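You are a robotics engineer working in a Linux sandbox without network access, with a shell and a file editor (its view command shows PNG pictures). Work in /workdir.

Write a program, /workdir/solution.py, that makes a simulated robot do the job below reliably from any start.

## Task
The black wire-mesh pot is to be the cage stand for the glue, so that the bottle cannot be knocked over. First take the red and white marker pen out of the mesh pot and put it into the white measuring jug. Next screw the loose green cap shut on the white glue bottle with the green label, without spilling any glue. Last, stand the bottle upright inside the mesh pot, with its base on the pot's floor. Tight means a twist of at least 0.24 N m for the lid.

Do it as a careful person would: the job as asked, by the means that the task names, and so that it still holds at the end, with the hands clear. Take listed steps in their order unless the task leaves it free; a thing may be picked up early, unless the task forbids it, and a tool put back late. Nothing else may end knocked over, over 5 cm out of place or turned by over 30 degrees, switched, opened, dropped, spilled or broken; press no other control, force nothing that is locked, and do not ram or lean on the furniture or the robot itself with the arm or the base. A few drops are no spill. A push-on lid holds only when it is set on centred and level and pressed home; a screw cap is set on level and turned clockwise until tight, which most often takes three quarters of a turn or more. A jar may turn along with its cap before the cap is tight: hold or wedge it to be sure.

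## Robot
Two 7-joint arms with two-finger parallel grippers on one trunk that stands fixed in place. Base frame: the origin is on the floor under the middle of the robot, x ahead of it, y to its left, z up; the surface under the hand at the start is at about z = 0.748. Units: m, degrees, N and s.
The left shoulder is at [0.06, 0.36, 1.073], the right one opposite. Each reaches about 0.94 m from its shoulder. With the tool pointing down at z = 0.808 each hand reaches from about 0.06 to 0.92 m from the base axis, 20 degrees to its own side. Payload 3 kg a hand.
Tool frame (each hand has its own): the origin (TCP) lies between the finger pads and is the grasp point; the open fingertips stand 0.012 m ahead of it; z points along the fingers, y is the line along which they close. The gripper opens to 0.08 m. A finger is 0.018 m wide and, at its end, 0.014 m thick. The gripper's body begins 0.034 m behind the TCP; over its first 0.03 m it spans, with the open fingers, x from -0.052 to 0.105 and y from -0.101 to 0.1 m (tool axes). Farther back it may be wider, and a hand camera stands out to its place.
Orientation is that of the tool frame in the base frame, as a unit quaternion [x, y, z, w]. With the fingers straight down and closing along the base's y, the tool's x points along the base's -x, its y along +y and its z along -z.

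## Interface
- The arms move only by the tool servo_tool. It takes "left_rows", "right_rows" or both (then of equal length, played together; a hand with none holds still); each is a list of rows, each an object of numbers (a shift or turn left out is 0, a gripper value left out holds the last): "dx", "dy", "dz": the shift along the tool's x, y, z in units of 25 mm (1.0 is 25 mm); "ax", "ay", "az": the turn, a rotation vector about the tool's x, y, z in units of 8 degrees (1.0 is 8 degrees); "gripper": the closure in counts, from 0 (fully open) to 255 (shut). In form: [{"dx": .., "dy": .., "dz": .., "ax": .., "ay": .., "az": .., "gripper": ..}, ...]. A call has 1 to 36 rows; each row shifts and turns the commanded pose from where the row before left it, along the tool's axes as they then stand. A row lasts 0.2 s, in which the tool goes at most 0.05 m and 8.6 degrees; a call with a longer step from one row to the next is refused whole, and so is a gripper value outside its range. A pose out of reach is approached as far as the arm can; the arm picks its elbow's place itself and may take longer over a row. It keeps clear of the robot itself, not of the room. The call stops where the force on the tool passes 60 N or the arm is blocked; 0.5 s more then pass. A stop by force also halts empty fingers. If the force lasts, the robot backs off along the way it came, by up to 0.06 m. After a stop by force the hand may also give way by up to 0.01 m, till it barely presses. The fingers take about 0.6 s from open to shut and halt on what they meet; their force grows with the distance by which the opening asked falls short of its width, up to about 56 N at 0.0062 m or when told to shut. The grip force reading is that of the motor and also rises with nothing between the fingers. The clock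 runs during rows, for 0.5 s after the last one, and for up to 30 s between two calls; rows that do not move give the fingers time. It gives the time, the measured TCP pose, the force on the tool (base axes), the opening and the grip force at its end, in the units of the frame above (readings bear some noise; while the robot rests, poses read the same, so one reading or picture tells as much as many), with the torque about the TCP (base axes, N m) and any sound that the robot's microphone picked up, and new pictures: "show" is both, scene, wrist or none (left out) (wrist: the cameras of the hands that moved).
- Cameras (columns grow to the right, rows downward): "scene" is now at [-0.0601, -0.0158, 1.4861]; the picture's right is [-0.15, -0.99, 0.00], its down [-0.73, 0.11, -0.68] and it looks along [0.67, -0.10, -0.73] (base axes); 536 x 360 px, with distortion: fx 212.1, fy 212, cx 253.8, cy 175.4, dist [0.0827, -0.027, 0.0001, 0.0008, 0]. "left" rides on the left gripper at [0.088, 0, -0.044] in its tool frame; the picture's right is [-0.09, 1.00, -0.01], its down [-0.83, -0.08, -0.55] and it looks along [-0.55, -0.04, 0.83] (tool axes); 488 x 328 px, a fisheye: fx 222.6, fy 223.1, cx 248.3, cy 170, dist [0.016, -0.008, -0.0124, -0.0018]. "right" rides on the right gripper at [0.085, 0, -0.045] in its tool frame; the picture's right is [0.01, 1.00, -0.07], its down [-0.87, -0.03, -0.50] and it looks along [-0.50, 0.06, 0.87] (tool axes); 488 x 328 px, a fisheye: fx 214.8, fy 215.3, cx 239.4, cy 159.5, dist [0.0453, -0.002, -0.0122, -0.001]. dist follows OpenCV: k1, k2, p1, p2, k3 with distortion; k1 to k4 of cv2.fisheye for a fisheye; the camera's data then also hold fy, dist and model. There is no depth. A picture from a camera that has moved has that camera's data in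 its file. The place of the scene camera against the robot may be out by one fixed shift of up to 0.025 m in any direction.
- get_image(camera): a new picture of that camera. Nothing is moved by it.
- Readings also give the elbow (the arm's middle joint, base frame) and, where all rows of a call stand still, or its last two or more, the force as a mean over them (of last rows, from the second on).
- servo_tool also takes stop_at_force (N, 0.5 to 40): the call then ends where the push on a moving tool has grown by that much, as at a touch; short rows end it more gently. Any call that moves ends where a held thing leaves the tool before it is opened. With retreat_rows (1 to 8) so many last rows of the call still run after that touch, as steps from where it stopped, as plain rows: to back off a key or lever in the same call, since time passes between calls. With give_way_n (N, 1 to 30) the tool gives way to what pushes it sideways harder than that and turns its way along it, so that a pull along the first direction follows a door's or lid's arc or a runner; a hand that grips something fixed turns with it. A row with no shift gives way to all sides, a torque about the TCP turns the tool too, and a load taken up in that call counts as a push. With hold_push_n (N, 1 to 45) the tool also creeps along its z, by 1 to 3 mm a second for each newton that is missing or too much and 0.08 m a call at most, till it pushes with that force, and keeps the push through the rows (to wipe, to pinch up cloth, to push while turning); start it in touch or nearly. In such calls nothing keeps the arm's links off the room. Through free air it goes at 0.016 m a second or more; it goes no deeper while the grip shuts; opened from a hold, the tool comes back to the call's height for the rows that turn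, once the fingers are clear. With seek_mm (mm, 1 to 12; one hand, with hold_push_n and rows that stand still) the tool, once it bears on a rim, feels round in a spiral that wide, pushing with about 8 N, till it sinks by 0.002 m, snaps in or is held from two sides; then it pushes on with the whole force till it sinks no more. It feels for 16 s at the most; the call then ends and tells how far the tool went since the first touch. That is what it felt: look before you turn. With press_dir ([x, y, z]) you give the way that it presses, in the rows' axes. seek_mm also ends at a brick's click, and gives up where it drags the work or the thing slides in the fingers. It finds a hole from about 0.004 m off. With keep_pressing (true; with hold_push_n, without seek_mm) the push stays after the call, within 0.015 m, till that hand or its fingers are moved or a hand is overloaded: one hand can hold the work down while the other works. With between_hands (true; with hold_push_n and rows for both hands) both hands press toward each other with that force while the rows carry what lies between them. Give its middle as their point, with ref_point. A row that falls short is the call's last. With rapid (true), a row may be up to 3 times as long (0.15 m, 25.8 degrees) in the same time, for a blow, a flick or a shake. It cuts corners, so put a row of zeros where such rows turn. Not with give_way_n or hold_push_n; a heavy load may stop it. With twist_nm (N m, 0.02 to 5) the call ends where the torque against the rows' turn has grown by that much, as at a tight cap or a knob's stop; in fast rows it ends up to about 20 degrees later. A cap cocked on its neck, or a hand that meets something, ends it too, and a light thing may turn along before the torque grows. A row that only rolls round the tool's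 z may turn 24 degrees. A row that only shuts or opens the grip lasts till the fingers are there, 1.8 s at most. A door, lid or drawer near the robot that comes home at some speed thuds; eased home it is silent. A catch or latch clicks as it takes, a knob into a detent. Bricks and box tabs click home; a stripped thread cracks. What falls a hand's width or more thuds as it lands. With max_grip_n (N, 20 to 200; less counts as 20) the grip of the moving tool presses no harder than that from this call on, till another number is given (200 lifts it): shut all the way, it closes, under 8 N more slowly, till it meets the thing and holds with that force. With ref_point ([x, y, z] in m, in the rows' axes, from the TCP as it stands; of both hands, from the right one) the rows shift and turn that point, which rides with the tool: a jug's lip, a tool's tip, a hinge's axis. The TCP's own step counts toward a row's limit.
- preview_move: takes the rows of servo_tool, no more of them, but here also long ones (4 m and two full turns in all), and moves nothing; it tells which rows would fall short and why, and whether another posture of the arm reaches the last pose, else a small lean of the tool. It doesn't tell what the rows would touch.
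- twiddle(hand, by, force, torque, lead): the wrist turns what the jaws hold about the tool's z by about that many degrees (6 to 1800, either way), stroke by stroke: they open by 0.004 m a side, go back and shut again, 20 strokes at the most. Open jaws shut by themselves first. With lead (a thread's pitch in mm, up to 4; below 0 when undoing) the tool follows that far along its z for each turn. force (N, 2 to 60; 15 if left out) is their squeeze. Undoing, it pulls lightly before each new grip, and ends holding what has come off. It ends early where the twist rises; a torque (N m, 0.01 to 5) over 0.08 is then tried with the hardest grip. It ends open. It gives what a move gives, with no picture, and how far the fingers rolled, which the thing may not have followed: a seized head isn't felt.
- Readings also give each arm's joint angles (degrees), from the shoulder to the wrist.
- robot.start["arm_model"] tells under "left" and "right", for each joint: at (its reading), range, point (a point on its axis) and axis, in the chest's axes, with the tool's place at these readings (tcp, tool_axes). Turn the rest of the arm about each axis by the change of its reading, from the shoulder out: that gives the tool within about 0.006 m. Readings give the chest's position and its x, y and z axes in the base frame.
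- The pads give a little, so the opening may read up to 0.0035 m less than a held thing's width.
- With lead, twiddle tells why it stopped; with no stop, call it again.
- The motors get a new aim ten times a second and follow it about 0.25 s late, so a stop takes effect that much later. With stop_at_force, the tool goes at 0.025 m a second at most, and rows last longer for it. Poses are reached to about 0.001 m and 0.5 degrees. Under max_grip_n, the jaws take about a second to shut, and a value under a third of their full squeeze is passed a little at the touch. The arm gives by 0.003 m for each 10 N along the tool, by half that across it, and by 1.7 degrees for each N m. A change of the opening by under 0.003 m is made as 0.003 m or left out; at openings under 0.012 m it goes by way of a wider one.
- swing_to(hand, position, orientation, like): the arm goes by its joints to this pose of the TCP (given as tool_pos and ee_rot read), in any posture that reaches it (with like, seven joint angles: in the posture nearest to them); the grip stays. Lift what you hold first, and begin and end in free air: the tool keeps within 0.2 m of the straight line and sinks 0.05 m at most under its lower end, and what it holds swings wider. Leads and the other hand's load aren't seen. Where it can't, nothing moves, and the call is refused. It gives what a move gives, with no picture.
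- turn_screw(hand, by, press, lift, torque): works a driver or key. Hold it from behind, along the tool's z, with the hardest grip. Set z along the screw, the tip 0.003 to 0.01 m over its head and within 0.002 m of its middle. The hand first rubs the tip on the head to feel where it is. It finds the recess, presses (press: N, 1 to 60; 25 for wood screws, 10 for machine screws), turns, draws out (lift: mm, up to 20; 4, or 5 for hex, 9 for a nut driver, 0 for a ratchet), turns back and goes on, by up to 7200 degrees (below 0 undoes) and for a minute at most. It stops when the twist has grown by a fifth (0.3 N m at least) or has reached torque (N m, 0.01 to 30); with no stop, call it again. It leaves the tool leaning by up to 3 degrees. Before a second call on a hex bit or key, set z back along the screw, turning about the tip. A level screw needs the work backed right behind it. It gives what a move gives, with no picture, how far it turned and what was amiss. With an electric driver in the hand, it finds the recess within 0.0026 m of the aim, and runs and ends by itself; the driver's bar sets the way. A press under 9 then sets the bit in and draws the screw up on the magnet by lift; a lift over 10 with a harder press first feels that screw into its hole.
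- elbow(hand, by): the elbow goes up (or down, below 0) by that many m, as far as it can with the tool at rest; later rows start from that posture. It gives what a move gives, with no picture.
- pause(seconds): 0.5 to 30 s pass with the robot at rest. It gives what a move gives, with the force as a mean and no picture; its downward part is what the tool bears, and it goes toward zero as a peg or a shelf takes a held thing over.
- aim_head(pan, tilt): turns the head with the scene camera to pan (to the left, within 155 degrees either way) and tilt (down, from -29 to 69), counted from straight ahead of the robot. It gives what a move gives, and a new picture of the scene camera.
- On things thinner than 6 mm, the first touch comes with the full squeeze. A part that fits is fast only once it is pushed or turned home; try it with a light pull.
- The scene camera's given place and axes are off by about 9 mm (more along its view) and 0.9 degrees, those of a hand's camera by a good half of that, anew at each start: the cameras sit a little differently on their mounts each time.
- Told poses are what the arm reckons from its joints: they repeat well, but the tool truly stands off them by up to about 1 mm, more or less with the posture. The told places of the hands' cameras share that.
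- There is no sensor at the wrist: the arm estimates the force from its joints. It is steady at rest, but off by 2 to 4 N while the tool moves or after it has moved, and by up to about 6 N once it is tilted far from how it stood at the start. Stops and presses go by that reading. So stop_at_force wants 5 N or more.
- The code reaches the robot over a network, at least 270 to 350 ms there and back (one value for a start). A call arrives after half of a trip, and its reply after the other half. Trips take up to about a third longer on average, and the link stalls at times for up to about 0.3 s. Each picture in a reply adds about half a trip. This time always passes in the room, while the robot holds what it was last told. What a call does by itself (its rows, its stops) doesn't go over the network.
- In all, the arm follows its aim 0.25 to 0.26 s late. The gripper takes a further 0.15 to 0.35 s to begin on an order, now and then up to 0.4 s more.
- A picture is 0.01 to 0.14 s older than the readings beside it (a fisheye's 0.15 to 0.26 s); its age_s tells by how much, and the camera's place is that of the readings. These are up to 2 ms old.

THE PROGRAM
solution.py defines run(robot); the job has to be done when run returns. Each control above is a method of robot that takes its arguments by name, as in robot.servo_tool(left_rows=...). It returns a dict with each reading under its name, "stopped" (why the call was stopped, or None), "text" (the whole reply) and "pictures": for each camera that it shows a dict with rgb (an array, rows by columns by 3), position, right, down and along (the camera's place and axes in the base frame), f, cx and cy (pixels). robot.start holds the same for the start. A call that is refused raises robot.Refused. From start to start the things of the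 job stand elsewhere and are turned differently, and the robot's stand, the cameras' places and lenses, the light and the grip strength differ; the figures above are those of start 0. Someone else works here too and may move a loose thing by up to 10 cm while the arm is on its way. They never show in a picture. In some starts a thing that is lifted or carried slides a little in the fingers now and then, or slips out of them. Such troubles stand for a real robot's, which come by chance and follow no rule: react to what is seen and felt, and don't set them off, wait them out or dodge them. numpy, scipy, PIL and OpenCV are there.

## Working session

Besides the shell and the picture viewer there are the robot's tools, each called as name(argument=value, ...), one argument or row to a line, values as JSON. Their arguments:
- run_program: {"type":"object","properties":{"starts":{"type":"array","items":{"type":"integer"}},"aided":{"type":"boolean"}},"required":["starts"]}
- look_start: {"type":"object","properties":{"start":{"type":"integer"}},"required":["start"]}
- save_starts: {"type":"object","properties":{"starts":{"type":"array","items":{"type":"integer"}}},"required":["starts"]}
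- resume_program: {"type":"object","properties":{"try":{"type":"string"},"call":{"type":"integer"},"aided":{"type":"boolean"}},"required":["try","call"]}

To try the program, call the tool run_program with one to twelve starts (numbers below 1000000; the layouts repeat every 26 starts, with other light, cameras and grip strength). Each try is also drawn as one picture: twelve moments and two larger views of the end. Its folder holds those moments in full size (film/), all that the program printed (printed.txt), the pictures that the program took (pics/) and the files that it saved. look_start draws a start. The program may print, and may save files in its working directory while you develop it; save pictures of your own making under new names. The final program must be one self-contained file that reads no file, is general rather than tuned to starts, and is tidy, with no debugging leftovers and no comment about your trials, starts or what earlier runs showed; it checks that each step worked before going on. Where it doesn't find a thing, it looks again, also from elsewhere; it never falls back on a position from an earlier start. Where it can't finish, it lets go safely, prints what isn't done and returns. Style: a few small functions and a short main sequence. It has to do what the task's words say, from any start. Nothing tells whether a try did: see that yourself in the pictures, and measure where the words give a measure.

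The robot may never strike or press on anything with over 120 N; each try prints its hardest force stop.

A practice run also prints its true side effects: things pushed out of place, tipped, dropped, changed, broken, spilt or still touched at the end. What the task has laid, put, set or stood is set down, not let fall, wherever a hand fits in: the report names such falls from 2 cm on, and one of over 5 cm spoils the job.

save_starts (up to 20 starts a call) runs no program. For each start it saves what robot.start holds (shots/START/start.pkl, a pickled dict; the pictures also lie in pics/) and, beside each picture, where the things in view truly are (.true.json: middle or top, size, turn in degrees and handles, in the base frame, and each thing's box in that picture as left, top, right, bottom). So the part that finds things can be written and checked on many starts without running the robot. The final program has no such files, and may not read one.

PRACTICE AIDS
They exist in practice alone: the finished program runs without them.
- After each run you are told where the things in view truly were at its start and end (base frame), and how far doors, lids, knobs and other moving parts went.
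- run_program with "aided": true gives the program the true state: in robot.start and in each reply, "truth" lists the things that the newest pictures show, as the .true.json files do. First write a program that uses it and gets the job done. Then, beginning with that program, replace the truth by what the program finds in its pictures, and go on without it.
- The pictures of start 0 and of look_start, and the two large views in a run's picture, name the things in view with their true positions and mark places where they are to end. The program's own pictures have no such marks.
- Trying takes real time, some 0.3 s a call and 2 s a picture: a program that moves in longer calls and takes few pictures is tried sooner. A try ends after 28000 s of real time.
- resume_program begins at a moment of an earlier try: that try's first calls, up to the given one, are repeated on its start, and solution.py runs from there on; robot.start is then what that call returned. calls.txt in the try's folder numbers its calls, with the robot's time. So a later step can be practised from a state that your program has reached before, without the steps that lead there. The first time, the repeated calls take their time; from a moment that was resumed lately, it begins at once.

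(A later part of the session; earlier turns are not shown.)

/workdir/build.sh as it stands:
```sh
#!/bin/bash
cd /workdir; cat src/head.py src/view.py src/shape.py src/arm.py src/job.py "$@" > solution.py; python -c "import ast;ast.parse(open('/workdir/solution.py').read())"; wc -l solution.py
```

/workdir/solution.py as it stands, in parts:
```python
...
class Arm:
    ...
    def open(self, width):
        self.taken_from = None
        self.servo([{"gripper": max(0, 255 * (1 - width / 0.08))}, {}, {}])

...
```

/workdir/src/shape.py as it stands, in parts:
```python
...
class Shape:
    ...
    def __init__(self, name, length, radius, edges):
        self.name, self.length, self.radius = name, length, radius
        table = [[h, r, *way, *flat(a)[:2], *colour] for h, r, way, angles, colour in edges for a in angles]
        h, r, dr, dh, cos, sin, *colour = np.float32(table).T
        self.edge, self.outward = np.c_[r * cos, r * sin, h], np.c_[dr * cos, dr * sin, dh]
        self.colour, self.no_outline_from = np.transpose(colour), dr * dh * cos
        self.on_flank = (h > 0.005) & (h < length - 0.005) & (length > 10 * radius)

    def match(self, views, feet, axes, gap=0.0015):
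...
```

```bash
cd /workdir && cat src/job.py
```

```text
# ---------------------------------------------------------------- picking and placing

TOP_GRIPS = {MARKER_END: (0.009, 0.017, 20), OPEN_BOTTLE: (0.004, 0.022, 20), SHUT_BOTTLE: (0.007, 0.0275, 40),
             CAP: (0, 0.027, 30)}  # depth under the upper end, width, force

Grip = namedtuple("Grip", "cost arm pos rot lean height width force")


def roomiest(bench, thing, grips):
    """The cheapest of these grips, counting a lack of room as a cost."""
    rooms = [(grip, bench.room(grip.arm, grip.pos, grip.rot, grip.width + 0.035, thing)) for grip in grips]
    fitting = [grip._replace(cost=grip.cost + 3000 * max(0, 0.015 - room)) for grip, room in rooms if room > 0.002]
    if not fitting:
        raise Trouble(f"no hand gets at the {thing.shape.name}")
    return min(fitting, key=lambda grip: grip.cost)


def top_grips(bench, thing, way, lift):
    """The grips on the thing's upper end with which an arm can carry it upright along this way."""
    depth, width, force = TOP_GRIPS[thing.shape]
    height = thing.shape.length - depth
    tilt = Rot.from_rotvec(unit(np.cross(UP, thing.axis)) * np.arcsin(span(thing.axis)))
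    most = 52 if thing.shape is MARKER_END else 36  # the marker need not be carried quite upright
    for arm, slant, wrist in product(bench.arms, range(0, most + 1, 4), range(-15, 290, 30)):
        pos, lean = thing.at(height), min(slant, 36)
        rot = tilt * attitude(arm.heading(pos, wrist), slant)
        poses = [(pos, rot)] + [(place + height * UP, attitude(arm.heading(place), lean)) for place in way]
        if all(arm.reaches(p + rise * UP, r) for p, r in poses for rise in (0, max(lift, 0.24 - height))):
            cost = slant + abs(wrist - 15) / 10 + span(pos - arm.shoulder) + span(way[-1] - arm.shoulder)
            yield Grip(cost, arm, pos, rot, lean, height, width, force)


def side_grips(bench, thing):
    """The grips across a fallen thing, with the camera on the side that is to come up."""
    ends, heights = [thing], [CAP.length / 2]
    if thing.shape is MARKER:
        ends, heights = (thing, thing.from_other_end()), (0.012, 0.035, 0.06, 0.08, 0.1, 0.123)
    skews = range(-45, 46, 15) if level(thing.axis) else range(-180, 180, 20)
    for arm, end, height, skew, lean in product(bench.arms, ends, heights, skews, (-20, -10, 0, 15, 30, 45)):
        slant = lean + np.degrees(np.arcsin(end.axis[2])) * level(end.axis)
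        pos, rot = end.at(height) + 0.008 * UP, attitude(bearing(end.axis) + skew, slant)
        if -23 < slant < 50 and arm.reaches(pos, rot) and arm.reaches(bench.over(pos, 0.24), rot):
            cost = lean + abs(skew) * span(end.axis) + 10 * span(pos - arm.shoulder) + 100 * abs(height - 0.1)
            grip = Grip(cost, arm, pos, rot, lean, height, 2 * thing.shape.radius - 0.002, 40)
            yield grip if can_upend(grip) else grip._replace(cost=cost + 60)


def can_upend(grip):
    """Whether the hand stays clear of the table when it stands the thing up from this grip."""
    return grip.lean <= 0 and grip.height > 0.05


def recheck(view, thing):
    """The thing, shifted across its axis to where a close view shows it. It must not have been moved."""
    seen = thing.shape.find([view], grid(thing.foot, (0.04, 0.04), 0.005), thing.axis)
    foot = seen.at((thing.foot - seen.foot) @ thing.axis)
    if seen.score < 0.25 or span(foot - thing.foot) > 0.012:
        raise Trouble(f"the {thing.shape.name} is no longer where it was")
    return thing._replace(foot=np.r_[foot[:2], thing.foot[2]])


def pick(bench, thing, grip, lift):
    """Closes in on the thing under the hand's camera, grips it and lifts it."""
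    arm = grip.arm
    arm.open(grip.width + 0.035)
    arm.travel(bench.over(grip.pos, 0.24), grip.rot)
    for rise, approach in ((0.05, arm.move), (0, arm.creep)):
        pos = grip.pos + recheck(arm.look(), thing).foot - thing.foot
        approach(pos + rise * UP)
    arm.grip(grip.width, grip.force)
    arm.taken_from = pos, grip.rot, lift
    arm.move(pos + lift * UP, step=0.02)


def fetch(bench, thing, *way):
    """Takes the thing by its upper end and carries it over these places. Returns the grip."""
    lift = bench.lift(thing, *way)
    grip = roomiest(bench, thing, top_grips(bench, thing, way, lift))
    pick(bench, thing, grip, lift)
    for place in way:
        grip.arm.travel(place + (grip.height + lift) * UP, attitude(grip.arm.heading(place), grip.lean), 0.015)
    return grip


def set_down(arm, pos):
    """Lowers the held thing till it bears, which is due with the hand at `pos`, and lets go till the hand is empty."""
    if arm.pos[2] > pos[2] + 0.04:
        arm.creep(pos + 0.03 * UP)
    if not arm.touch(pos - 0.012 * UP):
        raise Trouble("the held thing found nothing to stand on")
    pos = arm.pos
    for _ in range(8):
        arm.let_go()
        arm.shut(20)
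        if arm.width < EMPTY:
            return
        arm.creep(pos + 0.001 * UP)
    raise Trouble(f"a thing clings to the {arm.side} hand")


def put_into(bench, thing, vessel):
    def middle():
        view = arm.look().without(arm.pos - 0.02 * UP, grip.height - 0.012, thing.shape.radius + 0.002)
        return recheck(view, vessel).at(grip.height) + FLOOR

    grip = fetch(bench, thing, bench.inland(bench.over(thing.foot)), bench.inland(vessel.foot), vessel.foot + FLOOR)
    arm = grip.arm
    pos = middle()
    arm.move(np.r_[pos[:2], arm.pos[2]])
    arm.creep(pos + 0.08 * UP)
    set_down(arm, (pos + middle()) / 2)


def stand_up(bench, thing, taker):
    """Gives a fallen thing a quarter turn toward upright, at a free spot that the arm which needs it can reach."""
    def suits(spot, _):
        return all(a.reaches(spot + 0.24 * UP, attitude(a.heading(spot), 10)) for a in (arm, taker))

    grip = roomiest(bench, thing, side_grips(bench, thing))
    arm = grip.arm
    height, lean = grip.height, grip.lean + 90
    if not can_upend(grip):  # the cap tips the rest of the way by itself; the marker is only laid where there is room
        height, lean = 0.018, 57 if thing.shape is CAP else grip.lean
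    spot, heading = bench.free_spot(arm, thing, height, lean, suits)
    pick(bench, thing, grip, max(bench.lift(thing, grip.pos, spot), height + 0.015))
    for stage in (10, lean):
        arm.travel(np.r_[spot[:2], arm.pos[2]], attitude(heading, stage), 0.015)
    set_down(arm, spot + height * UP)


def make_safe(bench):
    """Puts back what a hand still holds, and takes both hands clear."""
    for arm in bench.arms:
        if arm.taken_from:
            pos, rot, lift = arm.taken_from
            arm.move(np.r_[arm.pos[:2], pos[2] + lift], step=0.015)
            arm.travel(pos + lift * UP, rot, 0.015)
            set_down(arm, pos)
        else:
            arm.let_go()
        bench.park(arm)


# ---------------------------------------------------------------- the cap

WAIST = 0.06  # the height at which the bottle is held against the cap's twist
HOVER = 0.185  # the height of the hand that brings the cap


def hold_bottle(right, bottle, heading):
    """Grips the standing bottle from the side."""
    rot = attitude(heading, 87)
    back = -0.075 * rot.apply(UP)
    right.swing(bottle.at(FREE_AIR) + back, rot)
    recheck(right.look(), bottle)
    right.creep(bottle.at(WAIST) + back)
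    bottle = recheck(right.look(), bottle._replace(shape=BOTTLE_BODY))
    right.creep(bottle.at(WAIST) + back / 25)
    right.grip(0.045, 40)


def set_cap_on(left, right, bottle, heading):
    """Lowers the cap onto the neck, and feels round till the holding hand's camera shows the neck covered."""
    left.move(np.r_[left.pos[:2], bottle.at(HOVER)[2]], step=0.02)
    left.travel(bottle.at(HOVER), attitude(heading), 0.02)
    bottle = recheck(left.look(), bottle)
    left.creep(bottle.at(HOVER - 0.012))
    left.touch(bottle.at(0.135))
    neck = np.array([[bottle.at(0.1335) - 0.0112 * flat(heading + a) for a in (-25, 0, 25)]])
    for spiral in (4, 7, 10, None):
        if np.all(right.look().colours(neck) @ GREEN > 0.1):
            return
        if spiral:
            left.servo([{}] * 3, hold_push_n=8, seek_mm=spiral)
    raise Trouble("the cap does not go down over the neck")


def twist_taken(left):
    """Turns the cap on by single degrees with the hardest grip, lets go, and returns the twist that it bore."""
    def twist():
        return (left.reply["left_moment"][2] - left.reply["right_moment"][2]) / 2

    slack = twist()
    left.grip(0.027, 200)
    for _ in range(12):
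        left.servo([{"az": 1 / 8}, {}, {}])
        if twist() - slack > 0.5:
            break
    loaded = twist()
    left.open(0.036)
    return loaded - max(slack, twist())


def turn_tight(left, seat, heading):
    """Turns the cap clockwise, stroke by stroke, till it resists and bears more than the twist asked for."""
    for rows in [9] + [18] * 11:
        resists = left.servo([{"az": 0.5}] * rows, hold_push_n=5, twist_nm=0.35)
        left.open(0.036)
        if resists:
            left.move(seat, attitude(heading + 10))
            if (twist := twist_taken(left)) > 0.33:
                return print(f"The cap is tightened with {twist:.2f} N m.")
        left.move(seat, attitude(heading + 36))
        left.grip(0.027, 30)
    raise Trouble("the cap does not get tight")


def screw_shut(bench, bottle, cap, heading):
    """Screws the cap on; without `cap` it sits on the neck already. One that is hard to get at is only shifted."""
    left, right = bench.arms
    if cap:
        spot, _ = bench.free_spot(left, cap._replace(foot=bottle.foot), CAP.length, 0,
                                  lambda spot, _: (spot - bottle.foot) @ flat(heading + 90) > 0.22)
        grip = fetch(bench, cap, spot)
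        if grip.arm is right or grip.lean:
            return set_down(grip.arm, spot + grip.height * UP)
        left.taken_from = spot + grip.height * UP, left.rot, HOVER
        hold_bottle(right, bottle, heading)
        set_cap_on(left, right, bottle, heading)
    else:
        hold_bottle(right, bottle, heading)
        pick(bench, bottle, Grip(0, left, bottle.at(0.142), attitude(heading), 0, 0.142, 0.027, 30), 0)
    turn_tight(left, bench.over(left.pos, 0.141), heading)
    bench.cap_tight = True


# ---------------------------------------------------------------- the job

def marker_into_jug(bench):
    marker = bench.thing("marker")
    if level(marker.axis):
        return stand_up(bench, marker, bench.right)
    marker = marker if marker.axis[2] > 0 else marker.from_other_end()
    put_into(bench, marker._replace(shape=MARKER_END), bench.thing("jug"))


def cap_onto_bottle(bench):
    """Does the next thing that capping needs: shifts the bottle, gives a fallen cap a quarter turn, or screws it on."""
    bottle = bench.thing("bottle")
    cap = bench.thing("cap") if bottle.shape is OPEN_BOTTLE else None

    def suits(spot, heading):
        return bench.left.reaches(spot + 0.22 * UP, attitude(heading - 36)) and (
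            not cap or span(spot - cap.foot) > 0.145 and bench.lift(bottle, spot) < 0.06)

    spot, heading = bench.free_spot(bench.right, bottle, WAIST, 87, suits)
    if span(spot - bottle.foot) > 0.015:
        grip = fetch(bench, bottle, spot)
        set_down(grip.arm, spot + grip.height * UP)
    elif cap and cap.axis[2] < 0.9:
        stand_up(bench, cap, bench.left)
    else:
        screw_shut(bench, bottle, cap, heading)


def bottle_into_pot(bench):
    bottle, pot = bench.thing("bottle"), bench.thing("pot")
    bench.cap_tight = False  # unless the bottle arrives without a fall
    put_into(bench, bottle, pot)
    bench.cap_tight = bench.bottle_in_pot = True


def steps_left(bench):
    steps = ((marker_into_jug, bench.marker_in_jug), (cap_onto_bottle, bench.cap_tight),
             (bottle_into_pot, bench.bottle_in_pot))
    return [step for step, done in steps if not done]


def attempt(action, bench):
    """Runs the action and tells whether it worked out."""
    try:
        action(bench)
        return True
    except Trouble as trouble:
        print("Trouble:", trouble)
        bench.troubles[str(trouble)] += 1
        return False


def run(robot):
    bench = Bench(robot)
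    while bench.surveys < 40 and max(bench.troubles.values(), default=0) < 4:
        if attempt(Bench.survey, bench):
            if not steps_left(bench):
                return print("The job is done.")
            if attempt(steps_left(bench)[0], bench):
                bench.troubles.clear()
        if not attempt(make_safe, bench) and not attempt(make_safe, bench):
            break
    print("Not done:", ", ".join(step.__name__.replace("_", " ") for step in steps_left(bench)) or "the last check")
```

```bash
cd /workdir && ./build.sh src/rec.py && time python plan.py | grep -c True; awk 'length>120{print FILENAME": "FNR}' src/{head,view,shape,arm,job}.py; ls; ls runs 2>/dev/null | tail -15; cat tr.sh; cat src/rec.py
```

```text
911 solution.py
25
alt36.py
altT.py
base.py
build.sh
cal
data.py
fail_0.1.pkl
fail_0.12.pkl
fail_0.14.pkl
fail_0.17.pkl
fail_ic.pkl
fail_lm.pkl
fail_lmaltT.pkl
fail_pm.pkl
fail_pmalt3.pkl
fail_pot.pkl
fk.py
info.py
mkrc.py
mont.py
p1.txt
p2.txt
pics
plan.py
plan2.py
plan3.py
probes.pkl
rc.pkl
runs
scenes.pkl
shots
solution.py
src
src_014
src_018
src_old
start0
t1.py
t10.py
t11.py
t12.py
t13.py
t14.py
t15.py
t16.py
t17.py
t18.py
t19.py
t2.py
t20.py
t3.py
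t4.py
t5.py
t6.py
t7.py
t8.py
t9.py
tr.sh
trc.py
tsv.py
v
vf.py
vrc.py
019_start6
019_start7
019_start9
020_start1
020_start13
020_start14
020_start16
020_start2
020_start21
020_start25
020_start3
020_start5
020_start6
020_start7
020_start9
#!/bin/bash
# usage: tr.sh run from to
awk -v a=${2:-0} -v b=${3:-99999} '$1>=a && $1<=b' /workdir/runs/$1/trace.txt | grep -v -E " survey/|/park/" | sed -E "s/cap_onto_bottle\///;s/marker_into_jug\///;s/bottle_into_pot\///;s/screw_shut\///;s/\/move / /;s/\{'[a-z_]+'.*\} \[/[/;s/, /,/g;s/stopped in row/STOP/;s/ \((left|right) hand\): the//" | cut -c1-${4:-190}

import pickle, traceback, time
TN={'marker':'marker pen','jug':'measuring jug','pot':'pen pot','cap':'lid','bottle':'glue bottle'}
class Recorder:
    def __init__(s, robot):
        s._r=robot; s.start=robot.start; s.Refused=robot.Refused; s.log=[]; s.last=robot.start; s.n=0; s.T={}; s.sv=0; s.prev=None; s.hook=None
        s.trace=open('trace.txt','w'); s.note(robot.start,'start')
    def say(s,*a): print(s.n,*a,file=s.trace,flush=True)
    def note(s,r,tag):
        for t in r.get('truth') or []:
            s.T[t['name']]=t
        for c,p in (r.get('pictures') or {}).items():
            q=dict(p); q['png']=cv2.imencode('.png',q.pop('rgb'))[1]
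            s.log.append(dict(n=s.n,sv=s.sv,tag=tag,cam=c,pic=q,truth=r.get('truth'),state={k:v for k,v in s.last.items() if k not in('pictures','text','truth')}))
    def __getattr__(s,name):
        def f(**k):
            tag='/'.join(fr.name for fr in traceback.extract_stack()[:-1] if 'solution' in fr.filename and fr.name not in ('run','job','servo','line','w','call','attempt'))
            try: r=(s.hook and s.hook(name,tag,k)) or getattr(s._r,name)(**k)
            except s.Refused as e: s.say(tag,'REFUSED',e,k if name=='swing_to' else '');raise
            s.n+=1
            if 'time_s' in r:
                s.last=r
                h=k.get('hand') or ('left' if 'left_rows' in k else 'right')
                o={a:b for a,b in k.items() if not a.endswith('rows') and a not in('position','orientation','like','hand')}
                s.say(r['time_s'],tag,h[0],o or '',r[h+'_tool_pos'],'w',r[h+'_gripper_width'],r[h+'_grip_force'],'F',r[h+'_contact_force'],'Mz',r['left_moment'][2],r['right_moment'][2],'q',[round(x) for x in r[h+'_joint angles']],(r['stopped'] or '')[:80],r.get('heard') or '')
            s.note(r,tag)
            T={n:(t.get('centre'),t['yaw'],t.get('tilt')) for n in TN for t in[s.T.get(TN[n])] if t and 'centre' in t}
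            ch={n:v for n,v in T.items() if not s.prev or s.prev.get(n)!=v}
            if ch: s.say('   T',ch)
            s.prev={**(s.prev or {}),**T}
            return r
        return f
def brief(t):
    tr=REC.T.get(TN[t.shape.name]);c=t.at(t.shape.length/2);e=''
    if tr:
        p=np.array(tr.get('centre') or tr['top'])-(t.shape is JUG)*0.014*flat(tr['yaw']);e=f'e{span(c-p)*1000:.0f}'
    return f"{t.shape.name}{'S'*(t.shape is SHUT_BOTTLE)} {t.score:.2f} ({c[0]:.3f},{c[1]:.3f}) {e}"+(f" tilt{np.degrees(np.arccos(t.axis[2])):.0f}@{bearing(t.axis):.0f}" if t.axis[2]<0.999 else '')
def wrap():
    global recheck,roomiest
    sv,rc,ro=Bench.survey,recheck,roomiest
    def w(b):
        REC.bench=b;REC.sv=b.surveys
        try: sv(b)
        finally: REC.say('SURVEY',round(b.height,4),b.marker_in_jug,[brief(t) for n,t in b.things.items() if n in TN])
    Bench.survey=w
    def w(v,t,*a):
        r=rc(v,t,*a);REC.say('RECHECK',brief(r));return r
    recheck=w
    def w(b,t,g):
        r=ro(b,t,g);REC.say('GRIP',r and (r.arm.side,round(r.cost),r.lean,round(r.height,3),round(r.arm.wrist(r.pos,r.rot))));return r
    roomiest=w
job=run
def run(robot):
    global REC
    REC=Recorder(robot);wrap()
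    if 'inject' in globals(): inject(REC)
    try: job(REC)
    finally:
        b=REC.__dict__.get('bench')
        if b: REC.log[0]['cal']=dict(left=b.left.mount,right=b.right.mount,z=b.height)
        pickle.dump(REC.log,open('log.pkl','wb'))
real	0m11.269s
user	0m11.376s
sys	0m0.072s
```

```bash
cd /workdir && python - <<'E'
import re
p='src/shape.py';s=open(p).read()
s=s.replace("""        self.on_flank = (h > 0.005) & (h < length - 0.005) & (length > 10 * radius)
""","""        self.on_flank = (h > 0.005) & (h < length - 0.005) & (length > 10 * radius)  # lost when a rod is seen end on
""")
open(p,'w').write(s)
E
./build.sh && awk 'length>120{print FILENAME": "FNR}' solution.py; python -m pyflakes solution.py 2>&1 | head; cp -r src src_021
```

```text
850 solution.py
python3.13: No module named pyflakes
```

run_program(
  starts=[104,105,106,107,108,109,110,111,112,113,114,115],
)

```text
start 104: the program ran to its end; ended at 707 s after 341 calls; force stops 0; side effects: none; picture: runs/021_start104/film.png
truly, at the start (base frame, m): marker pen middle [0.594, -0.051, 0.819], turned -5.0 degrees; measuring jug middle [0.573, -0.444, 0.82], turned -89.0 degrees; glue bottle middle [0.651, 0.17, 0.817], turned 13.0 degrees; pen pot top [0.586, -0.066, 0.752], turned -112.0 degrees; lid middle [0.663, 0.232, 0.756], turned -83.0 degrees; pen pot middle [0.586, -0.066, 0.797], turned -112.0 degrees
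truly, at the end (base frame, m): marker pen middle [0.573, -0.428, 0.819], turned -119.0 degrees; measuring jug middle [0.573, -0.444, 0.82], turned -89.0 degrees; glue bottle middle [0.584, -0.065, 0.821], turned -8.0 degrees; pen pot top [0.586, -0.066, 0.752], turned -112.0 degrees; lid middle [0.584, -0.065, 0.885], turned -12.0 degrees
truly, parts that move: heat tool switch slides from 0 (shut) to 14 (open) mm: 0 at the start, 0 to 0 on the way, 0 at the end; paint box lid turns from 0 (shut) to 122 (open) degrees: 122 at the start, 122 to 122 on the way, 122 at the end; art book cover turns from 0 (shut) to 180 (open) degrees: -0 at the start, -0 to -0 on the way, -0 at the end
The cap is tightened with 0.59 N m.
The job is done.

start 105: the program ran to its end; ended at 802 s after 400 calls; force stops 0; side effects: none; picture: runs/021_start105/film.png
truly, at the start (base frame, m): marker pen middle [0.823, 0.021, 0.826], turned -50.0 degrees; measuring jug middle [0.662, -0.371, 0.827], turned -58.0 degrees; glue bottle middle [0.672, -0.103, 0.824], turned 119.0 degrees; pen pot top [0.807, 0.016, 0.759], turned -156.0 degrees
truly, at the end (base frame, m): marker pen middle [0.655, -0.359, 0.826], turned -64.0 degrees; measuring jug middle [0.662, -0.371, 0.827], turned -58.0 degrees; glue bottle middle [0.805, 0.016, 0.828], turned 131.0 degrees; pen pot top [0.807, 0.016, 0.759], turned -156.0 degrees; rinsing bowl middle [0.886, -0.483, 0.785], turned -145.0 degrees
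truly, parts that move: heat tool switch slides from 0 (shut) to 14 (open) mm: 0 at the start, 0 to 0 on the way, 0 at the end; paint box lid turns from 0 (shut) to 122 (open) degrees: 122 at the start, 122 to 122 on the way, 122 at the end; art book cover turns from 0 (shut) to 180 (open) degrees: -0 at the start, -0 to -0 on the way, -0 at the end
Trouble: a thing slipped out of the right hand at [0.82   0.0188 0.9682]
The cap is tightened with 0.51 N m.
The job is done.

start 106: the program ran to its end; ended at 682 s after 341 calls; force stops 0; side effects: none; picture: runs/021_start106/film.png
truly, at the start (base frame, m): marker pen middle [0.722, 0.04, 0.816], turned -154.0 degrees; measuring jug middle [0.706, -0.366, 0.817], turned 39.0 degrees; glue bottle middle [0.647, -0.055, 0.813], turned 134.0 degrees; pen pot top [0.721, 0.056, 0.748], turned 99.0 degrees; lid middle [0.702, 0.249, 0.752], turned -87.0 degrees; pen pot middle [0.721, 0.056, 0.793], turned 99.0 degrees
truly, at the end (base frame, m): marker pen middle [0.695, -0.379, 0.816], turned -163.0 degrees; measuring jug middle [0.706, -0.366, 0.817], turned 39.0 degrees; glue bottle middle [0.718, 0.056, 0.817], turned 140.0 degrees; pen pot top [0.721, 0.056, 0.748], turned 99.0 degrees; lid middle [0.718, 0.056, 0.882], turned 2.0 degrees
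truly, parts that move: heat tool switch slides from 0 (shut) to 14 (open) mm: 0 at the start, 0 to 0 on the way, 0 at the end; paint box lid turns from 0 (shut) to 122 (open) degrees: 122 at the start, 122 to 122 on the way, 122 at the end; art book cover turns from 0 (shut) to 180 (open) degrees: -0 at the start, -0 to -0 on the way, -0 at the end
The cap is tightened with 0.64 N m.
The job is done.

start 107: the program ran to its end; ended at 699 s after 336 calls; force stops 0; side effects: none; picture: runs/021_start107/film.png
truly, at the start (base frame, m): marker pen middle [0.584, -0.197, 0.813], turned 139.0 degrees; measuring jug middle [0.638, -0.416, 0.814], turned 131.0 degrees; glue bottle middle [0.59, -0.014, 0.811], turned 2.0 degrees; pen pot top [0.6, -0.189, 0.746], turned 33.0 degrees; pen pot middle [0.6, -0.189, 0.791], turned 33.0 degrees
truly, at the end (base frame, m): marker pen middle [0.649, -0.43, 0.813], turned 119.0 degrees; measuring jug middle [0.638, -0.416, 0.814], turned 131.0 degrees; glue bottle middle [0.599, -0.188, 0.815], turned -15.0 degrees; pen pot top [0.6, -0.189, 0.746], turned 33.0 degrees; lid middle [0.599, -0.188, 0.879], turned -31.0 degrees; pen pot middle [0.6, -0.189, 0.791], turned 33.0 degrees; sponge middle [0.792, -0.364, 0.761]; rinsing bowl middle [0.84, -0.542, 0.774], turned -63.0 degrees
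truly, parts that move: paint box lid turns from 0 (shut) to 122 (open) degrees: 122 at the start, 122 to 122 on the way, 122 at the end; heat tool switch slides from 0 (shut) to 14 (open) mm: 0 at the start, 0 to 0 on the way, 0 at the end; art book cover turns from 0 (shut) to 180 (open) degrees: -0 at the start, -0 to -0 on the way, -0 at the end
The cap is tightened with 0.62 N m.
The job is done.

start 108: the program ran to its end; ended at 700 s after 335 calls; force stops 0; side effects: none; picture: runs/021_start108/film.png
truly, at the start (base frame, m): marker pen middle [0.699, 0.062, 0.825], turned -71.0 degrees; measuring jug middle [0.669, -0.229, 0.826], turned 44.0 degrees; glue bottle middle [0.561, 0.231, 0.822], turned 132.0 degrees; pen pot top [0.683, 0.063, 0.757], turned -178.0 degrees; pen pot middle [0.683, 0.063, 0.802], turned -178.0 degrees; lid middle [0.625, 0.267, 0.761], turned -142.0 degrees; sponge middle [0.88, -0.242, 0.771]; paint box lid middle [0.942, 0.059, 0.814], turned to 122.0 degrees (shut 0.0, open 122.0)
truly, at the end (base frame, m): marker pen middle [0.661, -0.242, 0.825], turned -78.0 degrees; measuring jug middle [0.669, -0.229, 0.826], turned 44.0 degrees; glue bottle middle [0.682, 0.063, 0.826], turned 122.0 degrees; pen pot top [0.683, 0.063, 0.757], turned -178.0 degrees; rinsing bowl middle [0.855, -0.406, 0.785], turned -77.0 degrees; lid middle [0.682, 0.063, 0.891], turned -62.0 degrees; bauble card middle [0.813, 0.586, 0.754], turned -90.0 degrees; felt pen middle [0.874, 0.441, 0.761], turned -88.0 degrees
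truly, parts that move: paint box lid turns from 0 (shut) to 122 (open) degrees: 122 at the start, 122 to 122 on the way, 122 at the end; heat tool switch slides from 0 (shut) to 14 (open) mm: 0 at the start, 0 to 0 on the way, 0 at the end; art book cover turns from 0 (shut) to 180 (open) degrees: -0 at the start, -0 to -0 on the way, -0 at the end
The cap is tightened with 0.42 N m.
The job is done.

start 109: the program ran to its end; ended at 689 s after 338 calls; force stops 0; side effects: none; picture: runs/021_start109/film.png
truly, at the start (base frame, m): marker pen middle [0.687, -0.036, 0.814], turned 135.0 degrees; measuring jug middle [0.629, -0.414, 0.815], turned 18.0 degrees; glue bottle middle [0.596, 0.202, 0.812], turned 75.0 degrees; pen pot top [0.703, -0.03, 0.747], turned 29.0 degrees; lid middle [0.67, 0.199, 0.751], turned -113.0 degrees; pen pot middle [0.703, -0.03, 0.792], turned 29.0 degrees
truly, at the end (base frame, m): marker pen middle [0.614, -0.421, 0.814], turned 102.0 degrees; measuring jug middle [0.629, -0.414, 0.815], turned 18.0 degrees; glue bottle middle [0.703, -0.03, 0.816], turned 61.0 degrees; pen pot top [0.703, -0.03, 0.747], turned 29.0 degrees
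truly, parts that move: heat tool switch slides from 0 (shut) to 14 (open) mm: 0 at the start, 0 to 0 on the way, 0 at the end; paint box lid turns from 0 (shut) to 122 (open) degrees: 122 at the start, 122 to 122 on the way, 122 at the end; art book cover turns from 0 (shut) to 180 (open) degrees: -0 at the start, -0 to -0 on the way, -0 at the end
The cap is tightened with 0.48 N m.
The job is done.

start 110: the program ran to its end; ended at 705 s after 340 calls; force stops 0; side effects: none; picture: runs/021_start110/film.png
truly, at the start (base frame, m): marker pen middle [0.742, -0.157, 0.816], turned -70.0 degrees; measuring jug middle [0.735, -0.358, 0.817], turned 139.0 degrees; glue bottle middle [0.747, 0.184, 0.813], turned 38.0 degrees; pen pot top [0.726, -0.156, 0.748], turned -177.0 degrees; pen pot middle [0.726, -0.156, 0.793], turned -177.0 degrees; lid middle [0.692, 0.259, 0.752], turned -46.0 degrees
truly, at the end (base frame, m): marker pen middle [0.749, -0.37, 0.816], turned -125.0 degrees; measuring jug middle [0.735, -0.358, 0.817], turned 139.0 degrees; glue bottle middle [0.723, -0.155, 0.817], turned 5.0 degrees; pen pot top [0.726, -0.156, 0.748], turned -177.0 degrees; lid middle [0.723, -0.155, 0.882], turned 16.0 degrees; pen pot middle [0.726, -0.156, 0.793], turned -177.0 degrees
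truly, parts that move: heat tool switch slides from 0 (shut) to 14 (open) mm: 0 at the start, 0 to 0 on the way, 0 at the end; paint box lid turns from 0 (shut) to 122 (open) degrees: 122 at the start, 122 to 122 on the way, 122 at the end; art book cover turns from 0 (shut) to 180 (open) degrees: -0 at the start, -0 to -0 on the way, -0 at the end
The cap is tightened with 0.37 N m.
The job is done.

start 111: the program ran to its end; ended at 1066 s after 540 calls; force stops 0; side effects: none; picture: runs/021_start111/film.png
truly, at the start (base frame, m): marker pen middle [0.67, -0.116, 0.83], turned 177.0 degrees; measuring jug middle [0.717, -0.421, 0.831], turned 105.0 degrees; glue bottle middle [0.658, 0.074, 0.827], turned 134.0 degrees; pen pot top [0.678, -0.101, 0.762], turned 70.0 degrees; lid middle [0.667, 0.287, 0.766], turned -36.0 degrees
truly, at the end (base frame, m): marker pen middle [0.723, -0.44, 0.83], turned 122.0 degrees; measuring jug middle [0.717, -0.421, 0.831], turned 105.0 degrees; glue bottle middle [0.678, -0.101, 0.831], turned 121.0 degrees; pen pot top [0.678, -0.101, 0.762], turned 70.0 degrees; lid middle [0.678, -0.101, 0.896], turned 34.0 degrees
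truly, parts that move: heat tool switch slides from 0 (shut) to 14 (open) mm: 0 at the start, 0 to 0 on the way, 0 at the end; paint box lid turns from 0 (shut) to 122 (open) degrees: 122 at the start, 122 to 122 on the way, 122 at the end; art book cover turns from 0 (shut) to 180 (open) degrees: -0 at the start, -0 to -0 on the way, -0 at the end
Trouble: a thing slipped out of the left hand at [0.6579 0.0734 0.9166]
Trouble: the bottle is not to be seen
Trouble: there is no free spot for the bottle
Trouble: a thing slipped out of the left hand at [0.7272 0.0708 0.9166]
The cap is tightened with 0.54 N m.
The job is done.

start 112: the program ran to its end; ended at 947 s after 461 calls; force stops 0; side effects: none; picture: runs/021_start112/film.png
truly, at the start (base frame, m): marker pen middle [0.825, -0.058, 0.827], turned 112.0 degrees; measuring jug middle [0.757, -0.428, 0.828], turned -116.0 degrees; glue bottle middle [0.676, 0.057, 0.824], turned -80.0 degrees; pen pot top [0.842, -0.058, 0.759], turned 5.0 degrees; lid middle [0.698, 0.297, 0.763], turned -77.0 degrees
truly, at the end (base frame, m): marker pen middle [0.764, -0.415, 0.827], turned 77.0 degrees; measuring jug middle [0.757, -0.428, 0.828], turned -116.0 degrees; glue bottle middle [0.84, -0.058, 0.828], turned -90.0 degrees; pen pot top [0.842, -0.058, 0.759], turned 5.0 degrees
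truly, parts that move: heat tool switch slides from 0 (shut) to 14 (open) mm: 0 at the start, 0 to 0 on the way, 0 at the end; paint box lid turns from 0 (shut) to 122 (open) degrees: 122 at the start, 122 to 122 on the way, 122 at the end; art book cover turns from 0 (shut) to 180 (open) degrees: -0 at the start, -0 to -0 on the way, -0 at the end
Trouble: a thing slipped out of the left hand at [0.7467 0.0562 0.9125]
Trouble: the right hand does not get to [0.67 0.06 0.82]
The cap is tightened with 0.66 N m.
The job is done.

start 113: the program ran to its end; ended at 556 s after 273 calls; force stops 0; side effects: none; picture: runs/021_start113/film.png
truly, at the start (base frame, m): marker pen middle [0.64, -0.16, 0.82], turned 53.0 degrees; measuring jug middle [0.656, -0.463, 0.821], turned -141.0 degrees; glue bottle middle [0.747, -0.019, 0.818], turned 98.0 degrees; pen pot top [0.648, -0.175, 0.753], turned -54.0 degrees; lid middle [0.679, 0.189, 0.757], turned -113.0 degrees
truly, at the end (base frame, m): marker pen middle [0.668, -0.453, 0.82], turned 5.0 degrees; measuring jug middle [0.656, -0.463, 0.821], turned -141.0 degrees; glue bottle middle [0.645, -0.174, 0.822], turned 88.0 degrees; pen pot top [0.648, -0.175, 0.753], turned -54.0 degrees; lid middle [0.645, -0.174, 0.886], turned -39.0 degrees; pen pot middle [0.648, -0.175, 0.798], turned -54.0 degrees
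truly, parts that move: heat tool switch slides from 0 (shut) to 14 (open) mm: 0 at the start, 0 to 0 on the way, 0 at the end; paint box lid turns from 0 (shut) to 122 (open) degrees: 122 at the start, 122 to 122 on the way, 122 at the end; art book cover turns from 0 (shut) to 180 (open) degrees: -0 at the start, -0 to -0 on the way, -0 at the end
The cap is tightened with 0.58 N m.
The job is done.

start 114: the program ran to its end; ended at 708 s after 340 calls; force stops 0; side effects: none; picture: runs/021_start114/film.png
truly, at the start (base frame, m): marker pen middle [0.831, 0.037, 0.822], turned -55.0 degrees; measuring jug middle [0.799, -0.38, 0.823], turned -131.0 degrees; glue bottle middle [0.754, 0.234, 0.82], turned -162.0 degrees; pen pot top [0.814, 0.034, 0.755], turned -161.0 degrees
truly, at the end (base frame, m): marker pen middle [0.808, -0.369, 0.822], turned -72.0 degrees; measuring jug middle [0.799, -0.38, 0.823], turned -131.0 degrees; glue bottle middle [0.813, 0.034, 0.824], turned -175.0 degrees; pen pot top [0.814, 0.034, 0.755], turned -161.0 degrees
truly, parts that move: paint box lid turns from 0 (shut) to 122 (open) degrees: 122 at the start, 122 to 122 on the way, 122 at the end; heat tool switch slides from 0 (shut) to 14 (open) mm: 0 at the start, 0 to 0 on the way, 0 at the end; art book cover turns from 0 (shut) to 180 (open) degrees: -0 at the start, -0 to -0 on the way, -0 at the end
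The cap is tightened with 0.47 N m.
The job is done.

start 115: the program ran to its end; ended at 687 s after 336 calls; force stops 0; side effects: none; picture: runs/021_start115/film.png
truly, at the start (base frame, m): marker pen middle [0.8, -0.157, 0.828], turned 59.0 degrees; measuring jug middle [0.73, -0.387, 0.829], turned -107.0 degrees; glue bottle middle [0.654, -0.027, 0.825], turned 70.0 degrees; pen pot top [0.81, -0.17, 0.76], turned -48.0 degrees
truly, at the end (base frame, m): marker pen middle [0.732, -0.374, 0.828], turned 41.0 degrees; measuring jug middle [0.73, -0.387, 0.829], turned -107.0 degrees; glue bottle middle [0.809, -0.171, 0.829], turned 53.0 degrees; pen pot top [0.81, -0.171, 0.76], turned -48.0 degrees; lid middle [0.809, -0.171, 0.894], turned -42.0 degrees
truly, parts that move: paint box lid turns from 0 (shut) to 122 (open) degrees: 122 at the start, 122 to 122 on the way, 122 at the end; heat tool switch slides from 0 (shut) to 14 (open) mm: 0 at the start, 0 to 0 on the way, 0 at the end; art book cover turns from 0 (shut) to 180 (open) degrees: -0 at the start, -0 to -0 on the way, -0 at the end
The cap is tightened with 0.45 N m.
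The job is done.
```

View /workdir/runs/021_start111/film.png

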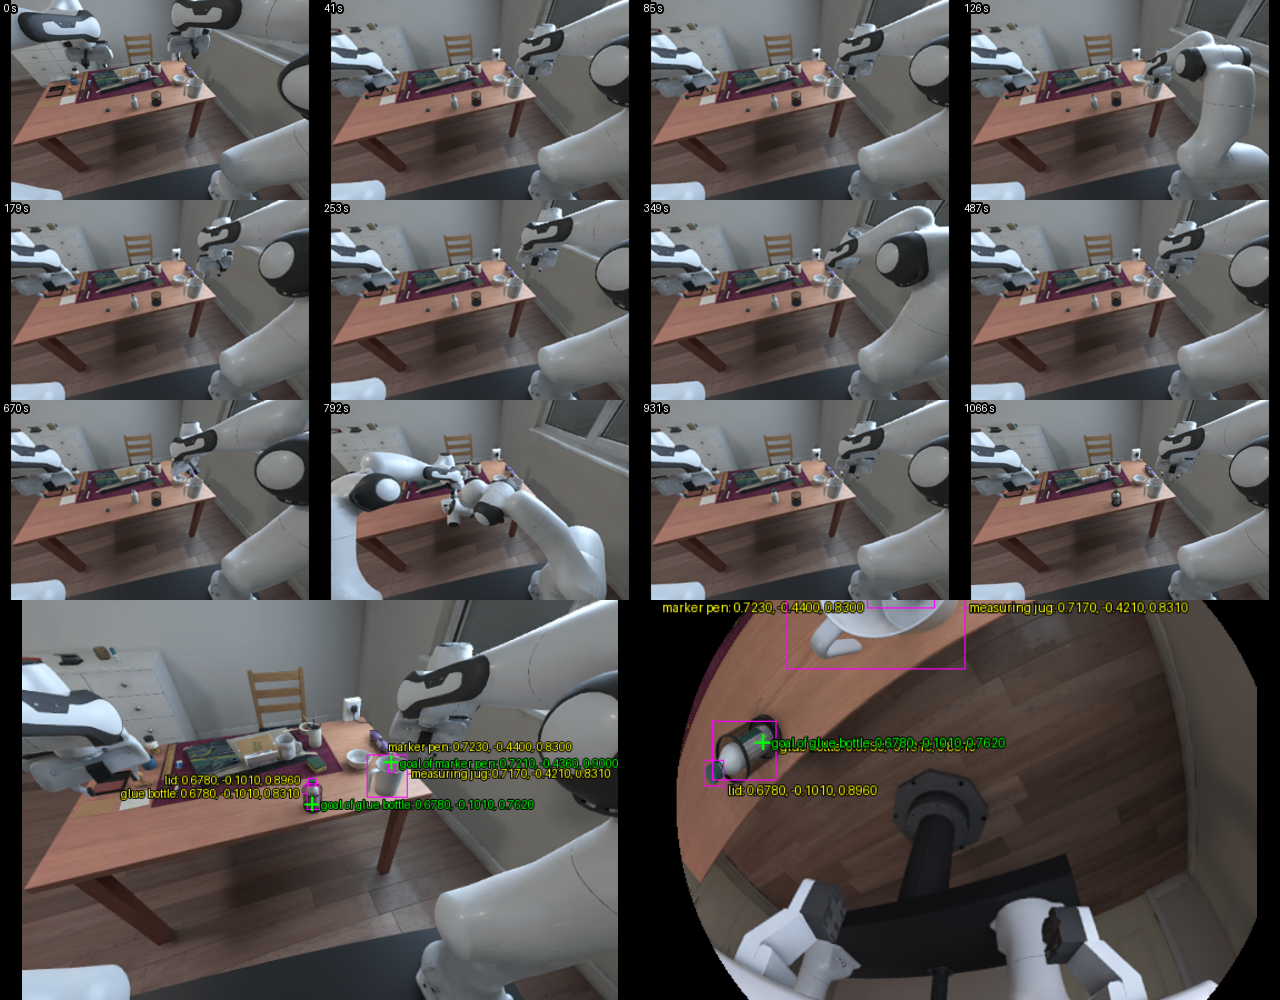

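```bash
cd /workdir/runs/021_start111 && ls; ls pics | head -20; ls pics | wc -l; sed -n 1,5p calls.txt | cut -c1-300; sed -n 75,135p calls.txt | cut -c1-160; cat pics/$(ls pics | grep json | sed -n 5p)
```

```text
calls.txt
film
film.png
pics
printed.txt
solution.py
000_left.json
000_left.png
000_right.json
000_right.png
000_scene.json
000_scene.png
009_right.json
009_right.png
012_right.json
012_right.png
014_right.json
014_right.png
018_right.json
018_right.png
021_right.json
021_right.png
030_left.json
030_left.png
033_left.json
033_left.png
226
1 1.7 s servo_tool
2 3.1 s servo_tool
3 8.2 s swing_to
4 9.6 s servo_tool
5 13.5 s servo_tool
75 160.0 s servo_tool
76 162.5 s servo_tool
77 162.9 s get_image
78 165.9 s servo_tool
79 166.2 s get_image
80 169.6 s servo_tool
81 170.1 s get_image
82 173.1 s servo_tool
83 175.3 s servo_tool
84 175.7 s get_image
85 178.7 s servo_tool
86 179.1 s get_image
87 180.7 s servo_tool
88 182.1 s servo_tool
89 186.6 s swing_to
90 188.1 s servo_tool
91 190.5 s servo_tool
92 190.8 s get_image
93 193.9 s servo_tool
94 194.2 s get_image
95 197.7 s servo_tool
96 198.1 s get_image
97 201.1 s servo_tool
98 203.3 s servo_tool
99 203.6 s get_image
100 206.6 s servo_tool
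101 207.0 s get_image
102 208.6 s servo_tool
103 210.0 s servo_tool
104 214.9 s swing_to
105 216.3 s servo_tool
106 221.4 s servo_tool
107 224.6 s servo_tool
108 226.0 s servo_tool
109 226.3 s get_image
110 228.2 s servo_tool
111 228.6 s get_image
112 232.1 s servo_tool
113 235.5 s servo_tool
114 236.9 s servo_tool
115 238.7 s servo_tool
116 240.8 s servo_tool
117 242.6 s servo_tool
118 244.4 s servo_tool
119 247.2 s swing_to
120 249.4 s servo_tool
121 250.9 s servo_tool
122 252.9 s servo_tool
123 254.6 s servo_tool
124 256.0 s servo_tool
125 257.2 s swing_to
126 258.6 s servo_tool
127 260.0 s servo_tool
128 261.5 s servo_tool
129 262.5 s swing_to
130 264.0 s servo_tool
131 266.4 s servo_tool
132 266.7 s get_image
133 269.8 s servo_tool
134 270.2 s get_image
135 273.6 s servo_tool
{"position": [0.8149, -0.1443, 1.1046], "right": [-0.1547, -0.9876, -0.0256], "down": [-0.9168, 0.1339, 0.3761], "along": [-0.368, 0.0816, -0.9262], "f": 227.6, "cx": 258.6, "cy": 165.7, "fy": 228.1, "dist": [-0.0103, 0.0051, -0.0111, -0.0011], "model": "fisheye", "age_s": 0.174}
```

```bash
cd /workdir && ./build.sh src/rec.py; cat tsv.py; cat data.py | head -60
```

```text
911 solution.py
# regression of find_things over logged surveys
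from data import *
from multiprocessing import Pool
TN={'marker':'marker pen','jug':'measuring jug','pot':'pen pot','cap':'lid','bottle':'glue bottle'}
def f(a):
    run,svs=a.split(':');L=load('runs/'+run);M=L[0]['cal'];o=[]
    b=Bench(NS(start=pickle.load(open('shots/0/start.pkl','rb'))));b.height=M['z'];b.strip=bare_strip(surv([e for e in L if e['sv']==0],M),b.height)
    for sv in svs.split(','):
        V=surv([e for e in L if e['sv']==int(sv)],M);T=V[-1].e['T'];r=[]
        for n,t in find_things(V,b.table(0,0.36,0.7,0.005)).items():
            if n not in TN: continue
            tr=T[TN[n]];p=np.array(tr.get('centre') or tr['top'])-(n=='jug')*0.014*flat(tr['yaw'])
            r.append(f"{n}{'S'*(t.shape is SHUT_BOTTLE)} {t.score:.2f} e{span(t.at(t.shape.length/2)-p)*1000:.0f}"+(f" t{np.degrees(np.arccos(t.axis[2])):.0f}" if t.axis[2]<0.999 else ''))
        o.append(f"{run}:{sv} "+' | '.join(r))
    return '\n'.join(o)
if __name__=='__main__':
    cv2.setNumThreads(1)
    for r in Pool(2).imap(f,sys.argv[1:]): print(r,flush=True)
import pickle,glob,cv2,numpy as np,sys
from mont import mont
np.set_printoptions(precision=4,suppress=True,linewidth=170)
NAMES={'pen':'marker pen','jug':'measuring jug','pot':'pen pot','cap':'lid','bottle':'glue bottle'}
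def load(run):
    L=pickle.load(open(f'{run}/log.pkl','rb'));T={}
    for e in L:
        e['pic']['rgb']=cv2.imdecode(e['pic'].pop('png'),1)
        T=dict(T)
        for t in e['truth'] or []: T[t['name']]=t
        e['T']=T
    for a,b in zip(L[-2::-1],L[:0:-1]): a['T']={**b['T'],**a['T']}
    return L
def foot(e,name,z):
    t=e['T'][NAMES[name]];p=np.array(t.get('centre') or t['top'])
    if name=='jug': p[:2]-=0.014*np.array([np.cos(np.radians(t['yaw'])),np.sin(np.radians(t['yaw']))])
    p[2]=z;return p
def table(L): return L[0]['T']['glue bottle']['foot_top_z'][0]
exec(compile(''.join(open(f'src/{n}.py').read() for n in('head','view','shape','arm','job')),'solution.py','exec'))
from types import SimpleNamespace as NS
def mk(e,M=None):
    s=e['state'];c=e['cam']
    v=View(e['pic'],NS(pos=np.array(s[c+'_tool_pos']),rot=Rot.from_quat(s[c+'_ee_rot']),width=s[c+'_gripper_width'],mount=np.zeros(6) if M is None else M[c]));v.e=e;return v
def surv(L,M=None): return [mk(e,M) for e in L if e['cam']!='scene' and e['tag'][:5]=='surve']
def bench_of(M,V):
    b=Bench(NS(start=pickle.load(open('shots/0/start.pkl','rb'))));b.height=M['z'];b.strip=bare_strip(V,b.height)
    b.things=find_things(V,grid(b.over((b.strip[1]+0.19,-0.1)),(0.25,0.7),0.005));return b
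```

run_program(
  starts=[111,112],
  aided=true,
)

```text
start 111: the program ran to its end; ended at 695 s after 338 calls; force stops 0; side effects: none; picture: runs/022_start111/film.png
truly, at the start (base frame, m): marker pen middle [0.67, -0.116, 0.83], turned 177.0 degrees; measuring jug middle [0.717, -0.421, 0.831], turned 105.0 degrees; glue bottle middle [0.658, 0.074, 0.827], turned 134.0 degrees; pen pot top [0.678, -0.101, 0.762], turned 70.0 degrees; lid middle [0.667, 0.287, 0.766], turned -36.0 degrees
truly, at the end (base frame, m): marker pen middle [0.722, -0.439, 0.83], turned 151.0 degrees; measuring jug middle [0.717, -0.421, 0.831], turned 105.0 degrees; glue bottle middle [0.676, -0.102, 0.831], turned 122.0 degrees; pen pot top [0.678, -0.101, 0.762], turned 70.0 degrees; lid middle [0.676, -0.102, 0.896], turned 29.0 degrees; pen pot middle [0.678, -0.101, 0.807], turned 70.0 degrees
truly, parts that move: heat tool switch slides from 0 (shut) to 14 (open) mm: 0 at the start, 0 to 0 on the way, 0 at the end; paint box lid turns from 0 (shut) to 122 (open) degrees: 122 at the start, 122 to 122 on the way, 122 at the end; art book cover turns from 0 (shut) to 180 (open) degrees: -0 at the start, -0 to -0 on the way, -0 at the end
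The cap is tightened with 0.55 N m.
The job is done.

start 112: the program ran to its end; ended at 863 s after 415 calls; force stops 0; side effects: none; picture: runs/022_start112/film.png
truly, at the start (base frame, m): marker pen middle [0.825, -0.058, 0.827], turned 112.0 degrees; measuring jug middle [0.757, -0.428, 0.828], turned -116.0 degrees; glue bottle middle [0.676, 0.057, 0.824], turned -80.0 degrees; pen pot top [0.842, -0.058, 0.759], turned 5.0 degrees; lid middle [0.698, 0.297, 0.763], turned -77.0 degrees
truly, at the end (base frame, m): marker pen middle [0.762, -0.415, 0.827], turned 63.0 degrees; measuring jug middle [0.757, -0.428, 0.828], turned -116.0 degrees; glue bottle middle [0.755, 0.056, 0.824], turned -78.0 degrees; pen pot top [0.842, -0.058, 0.759], turned 5.0 degrees; lid middle [0.767, 0.275, 0.763], turned -78.0 degrees
truly, parts that move: heat tool switch slides from 0 (shut) to 14 (open) mm: 0 at the start, 0 to 0 on the way, 0 at the end; paint box lid turns from 0 (shut) to 122 (open) degrees: 122 at the start, 122 to 122 on the way, 122 at the end; art book cover turns from 0 (shut) to 180 (open) degrees: -0 at the start, -0 to -0 on the way, -0 at the end
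Trouble: the right hand does not get to [0.68 0.06 0.82]
Trouble: the right hand does not get to [0.68 0.06 0.82]
Trouble: the right hand does not get to [0.68 0.06 0.82]
Trouble: the right hand does not get to [0.68 0.06 0.82]
Not done: cap onto bottle, bottle into pot
```

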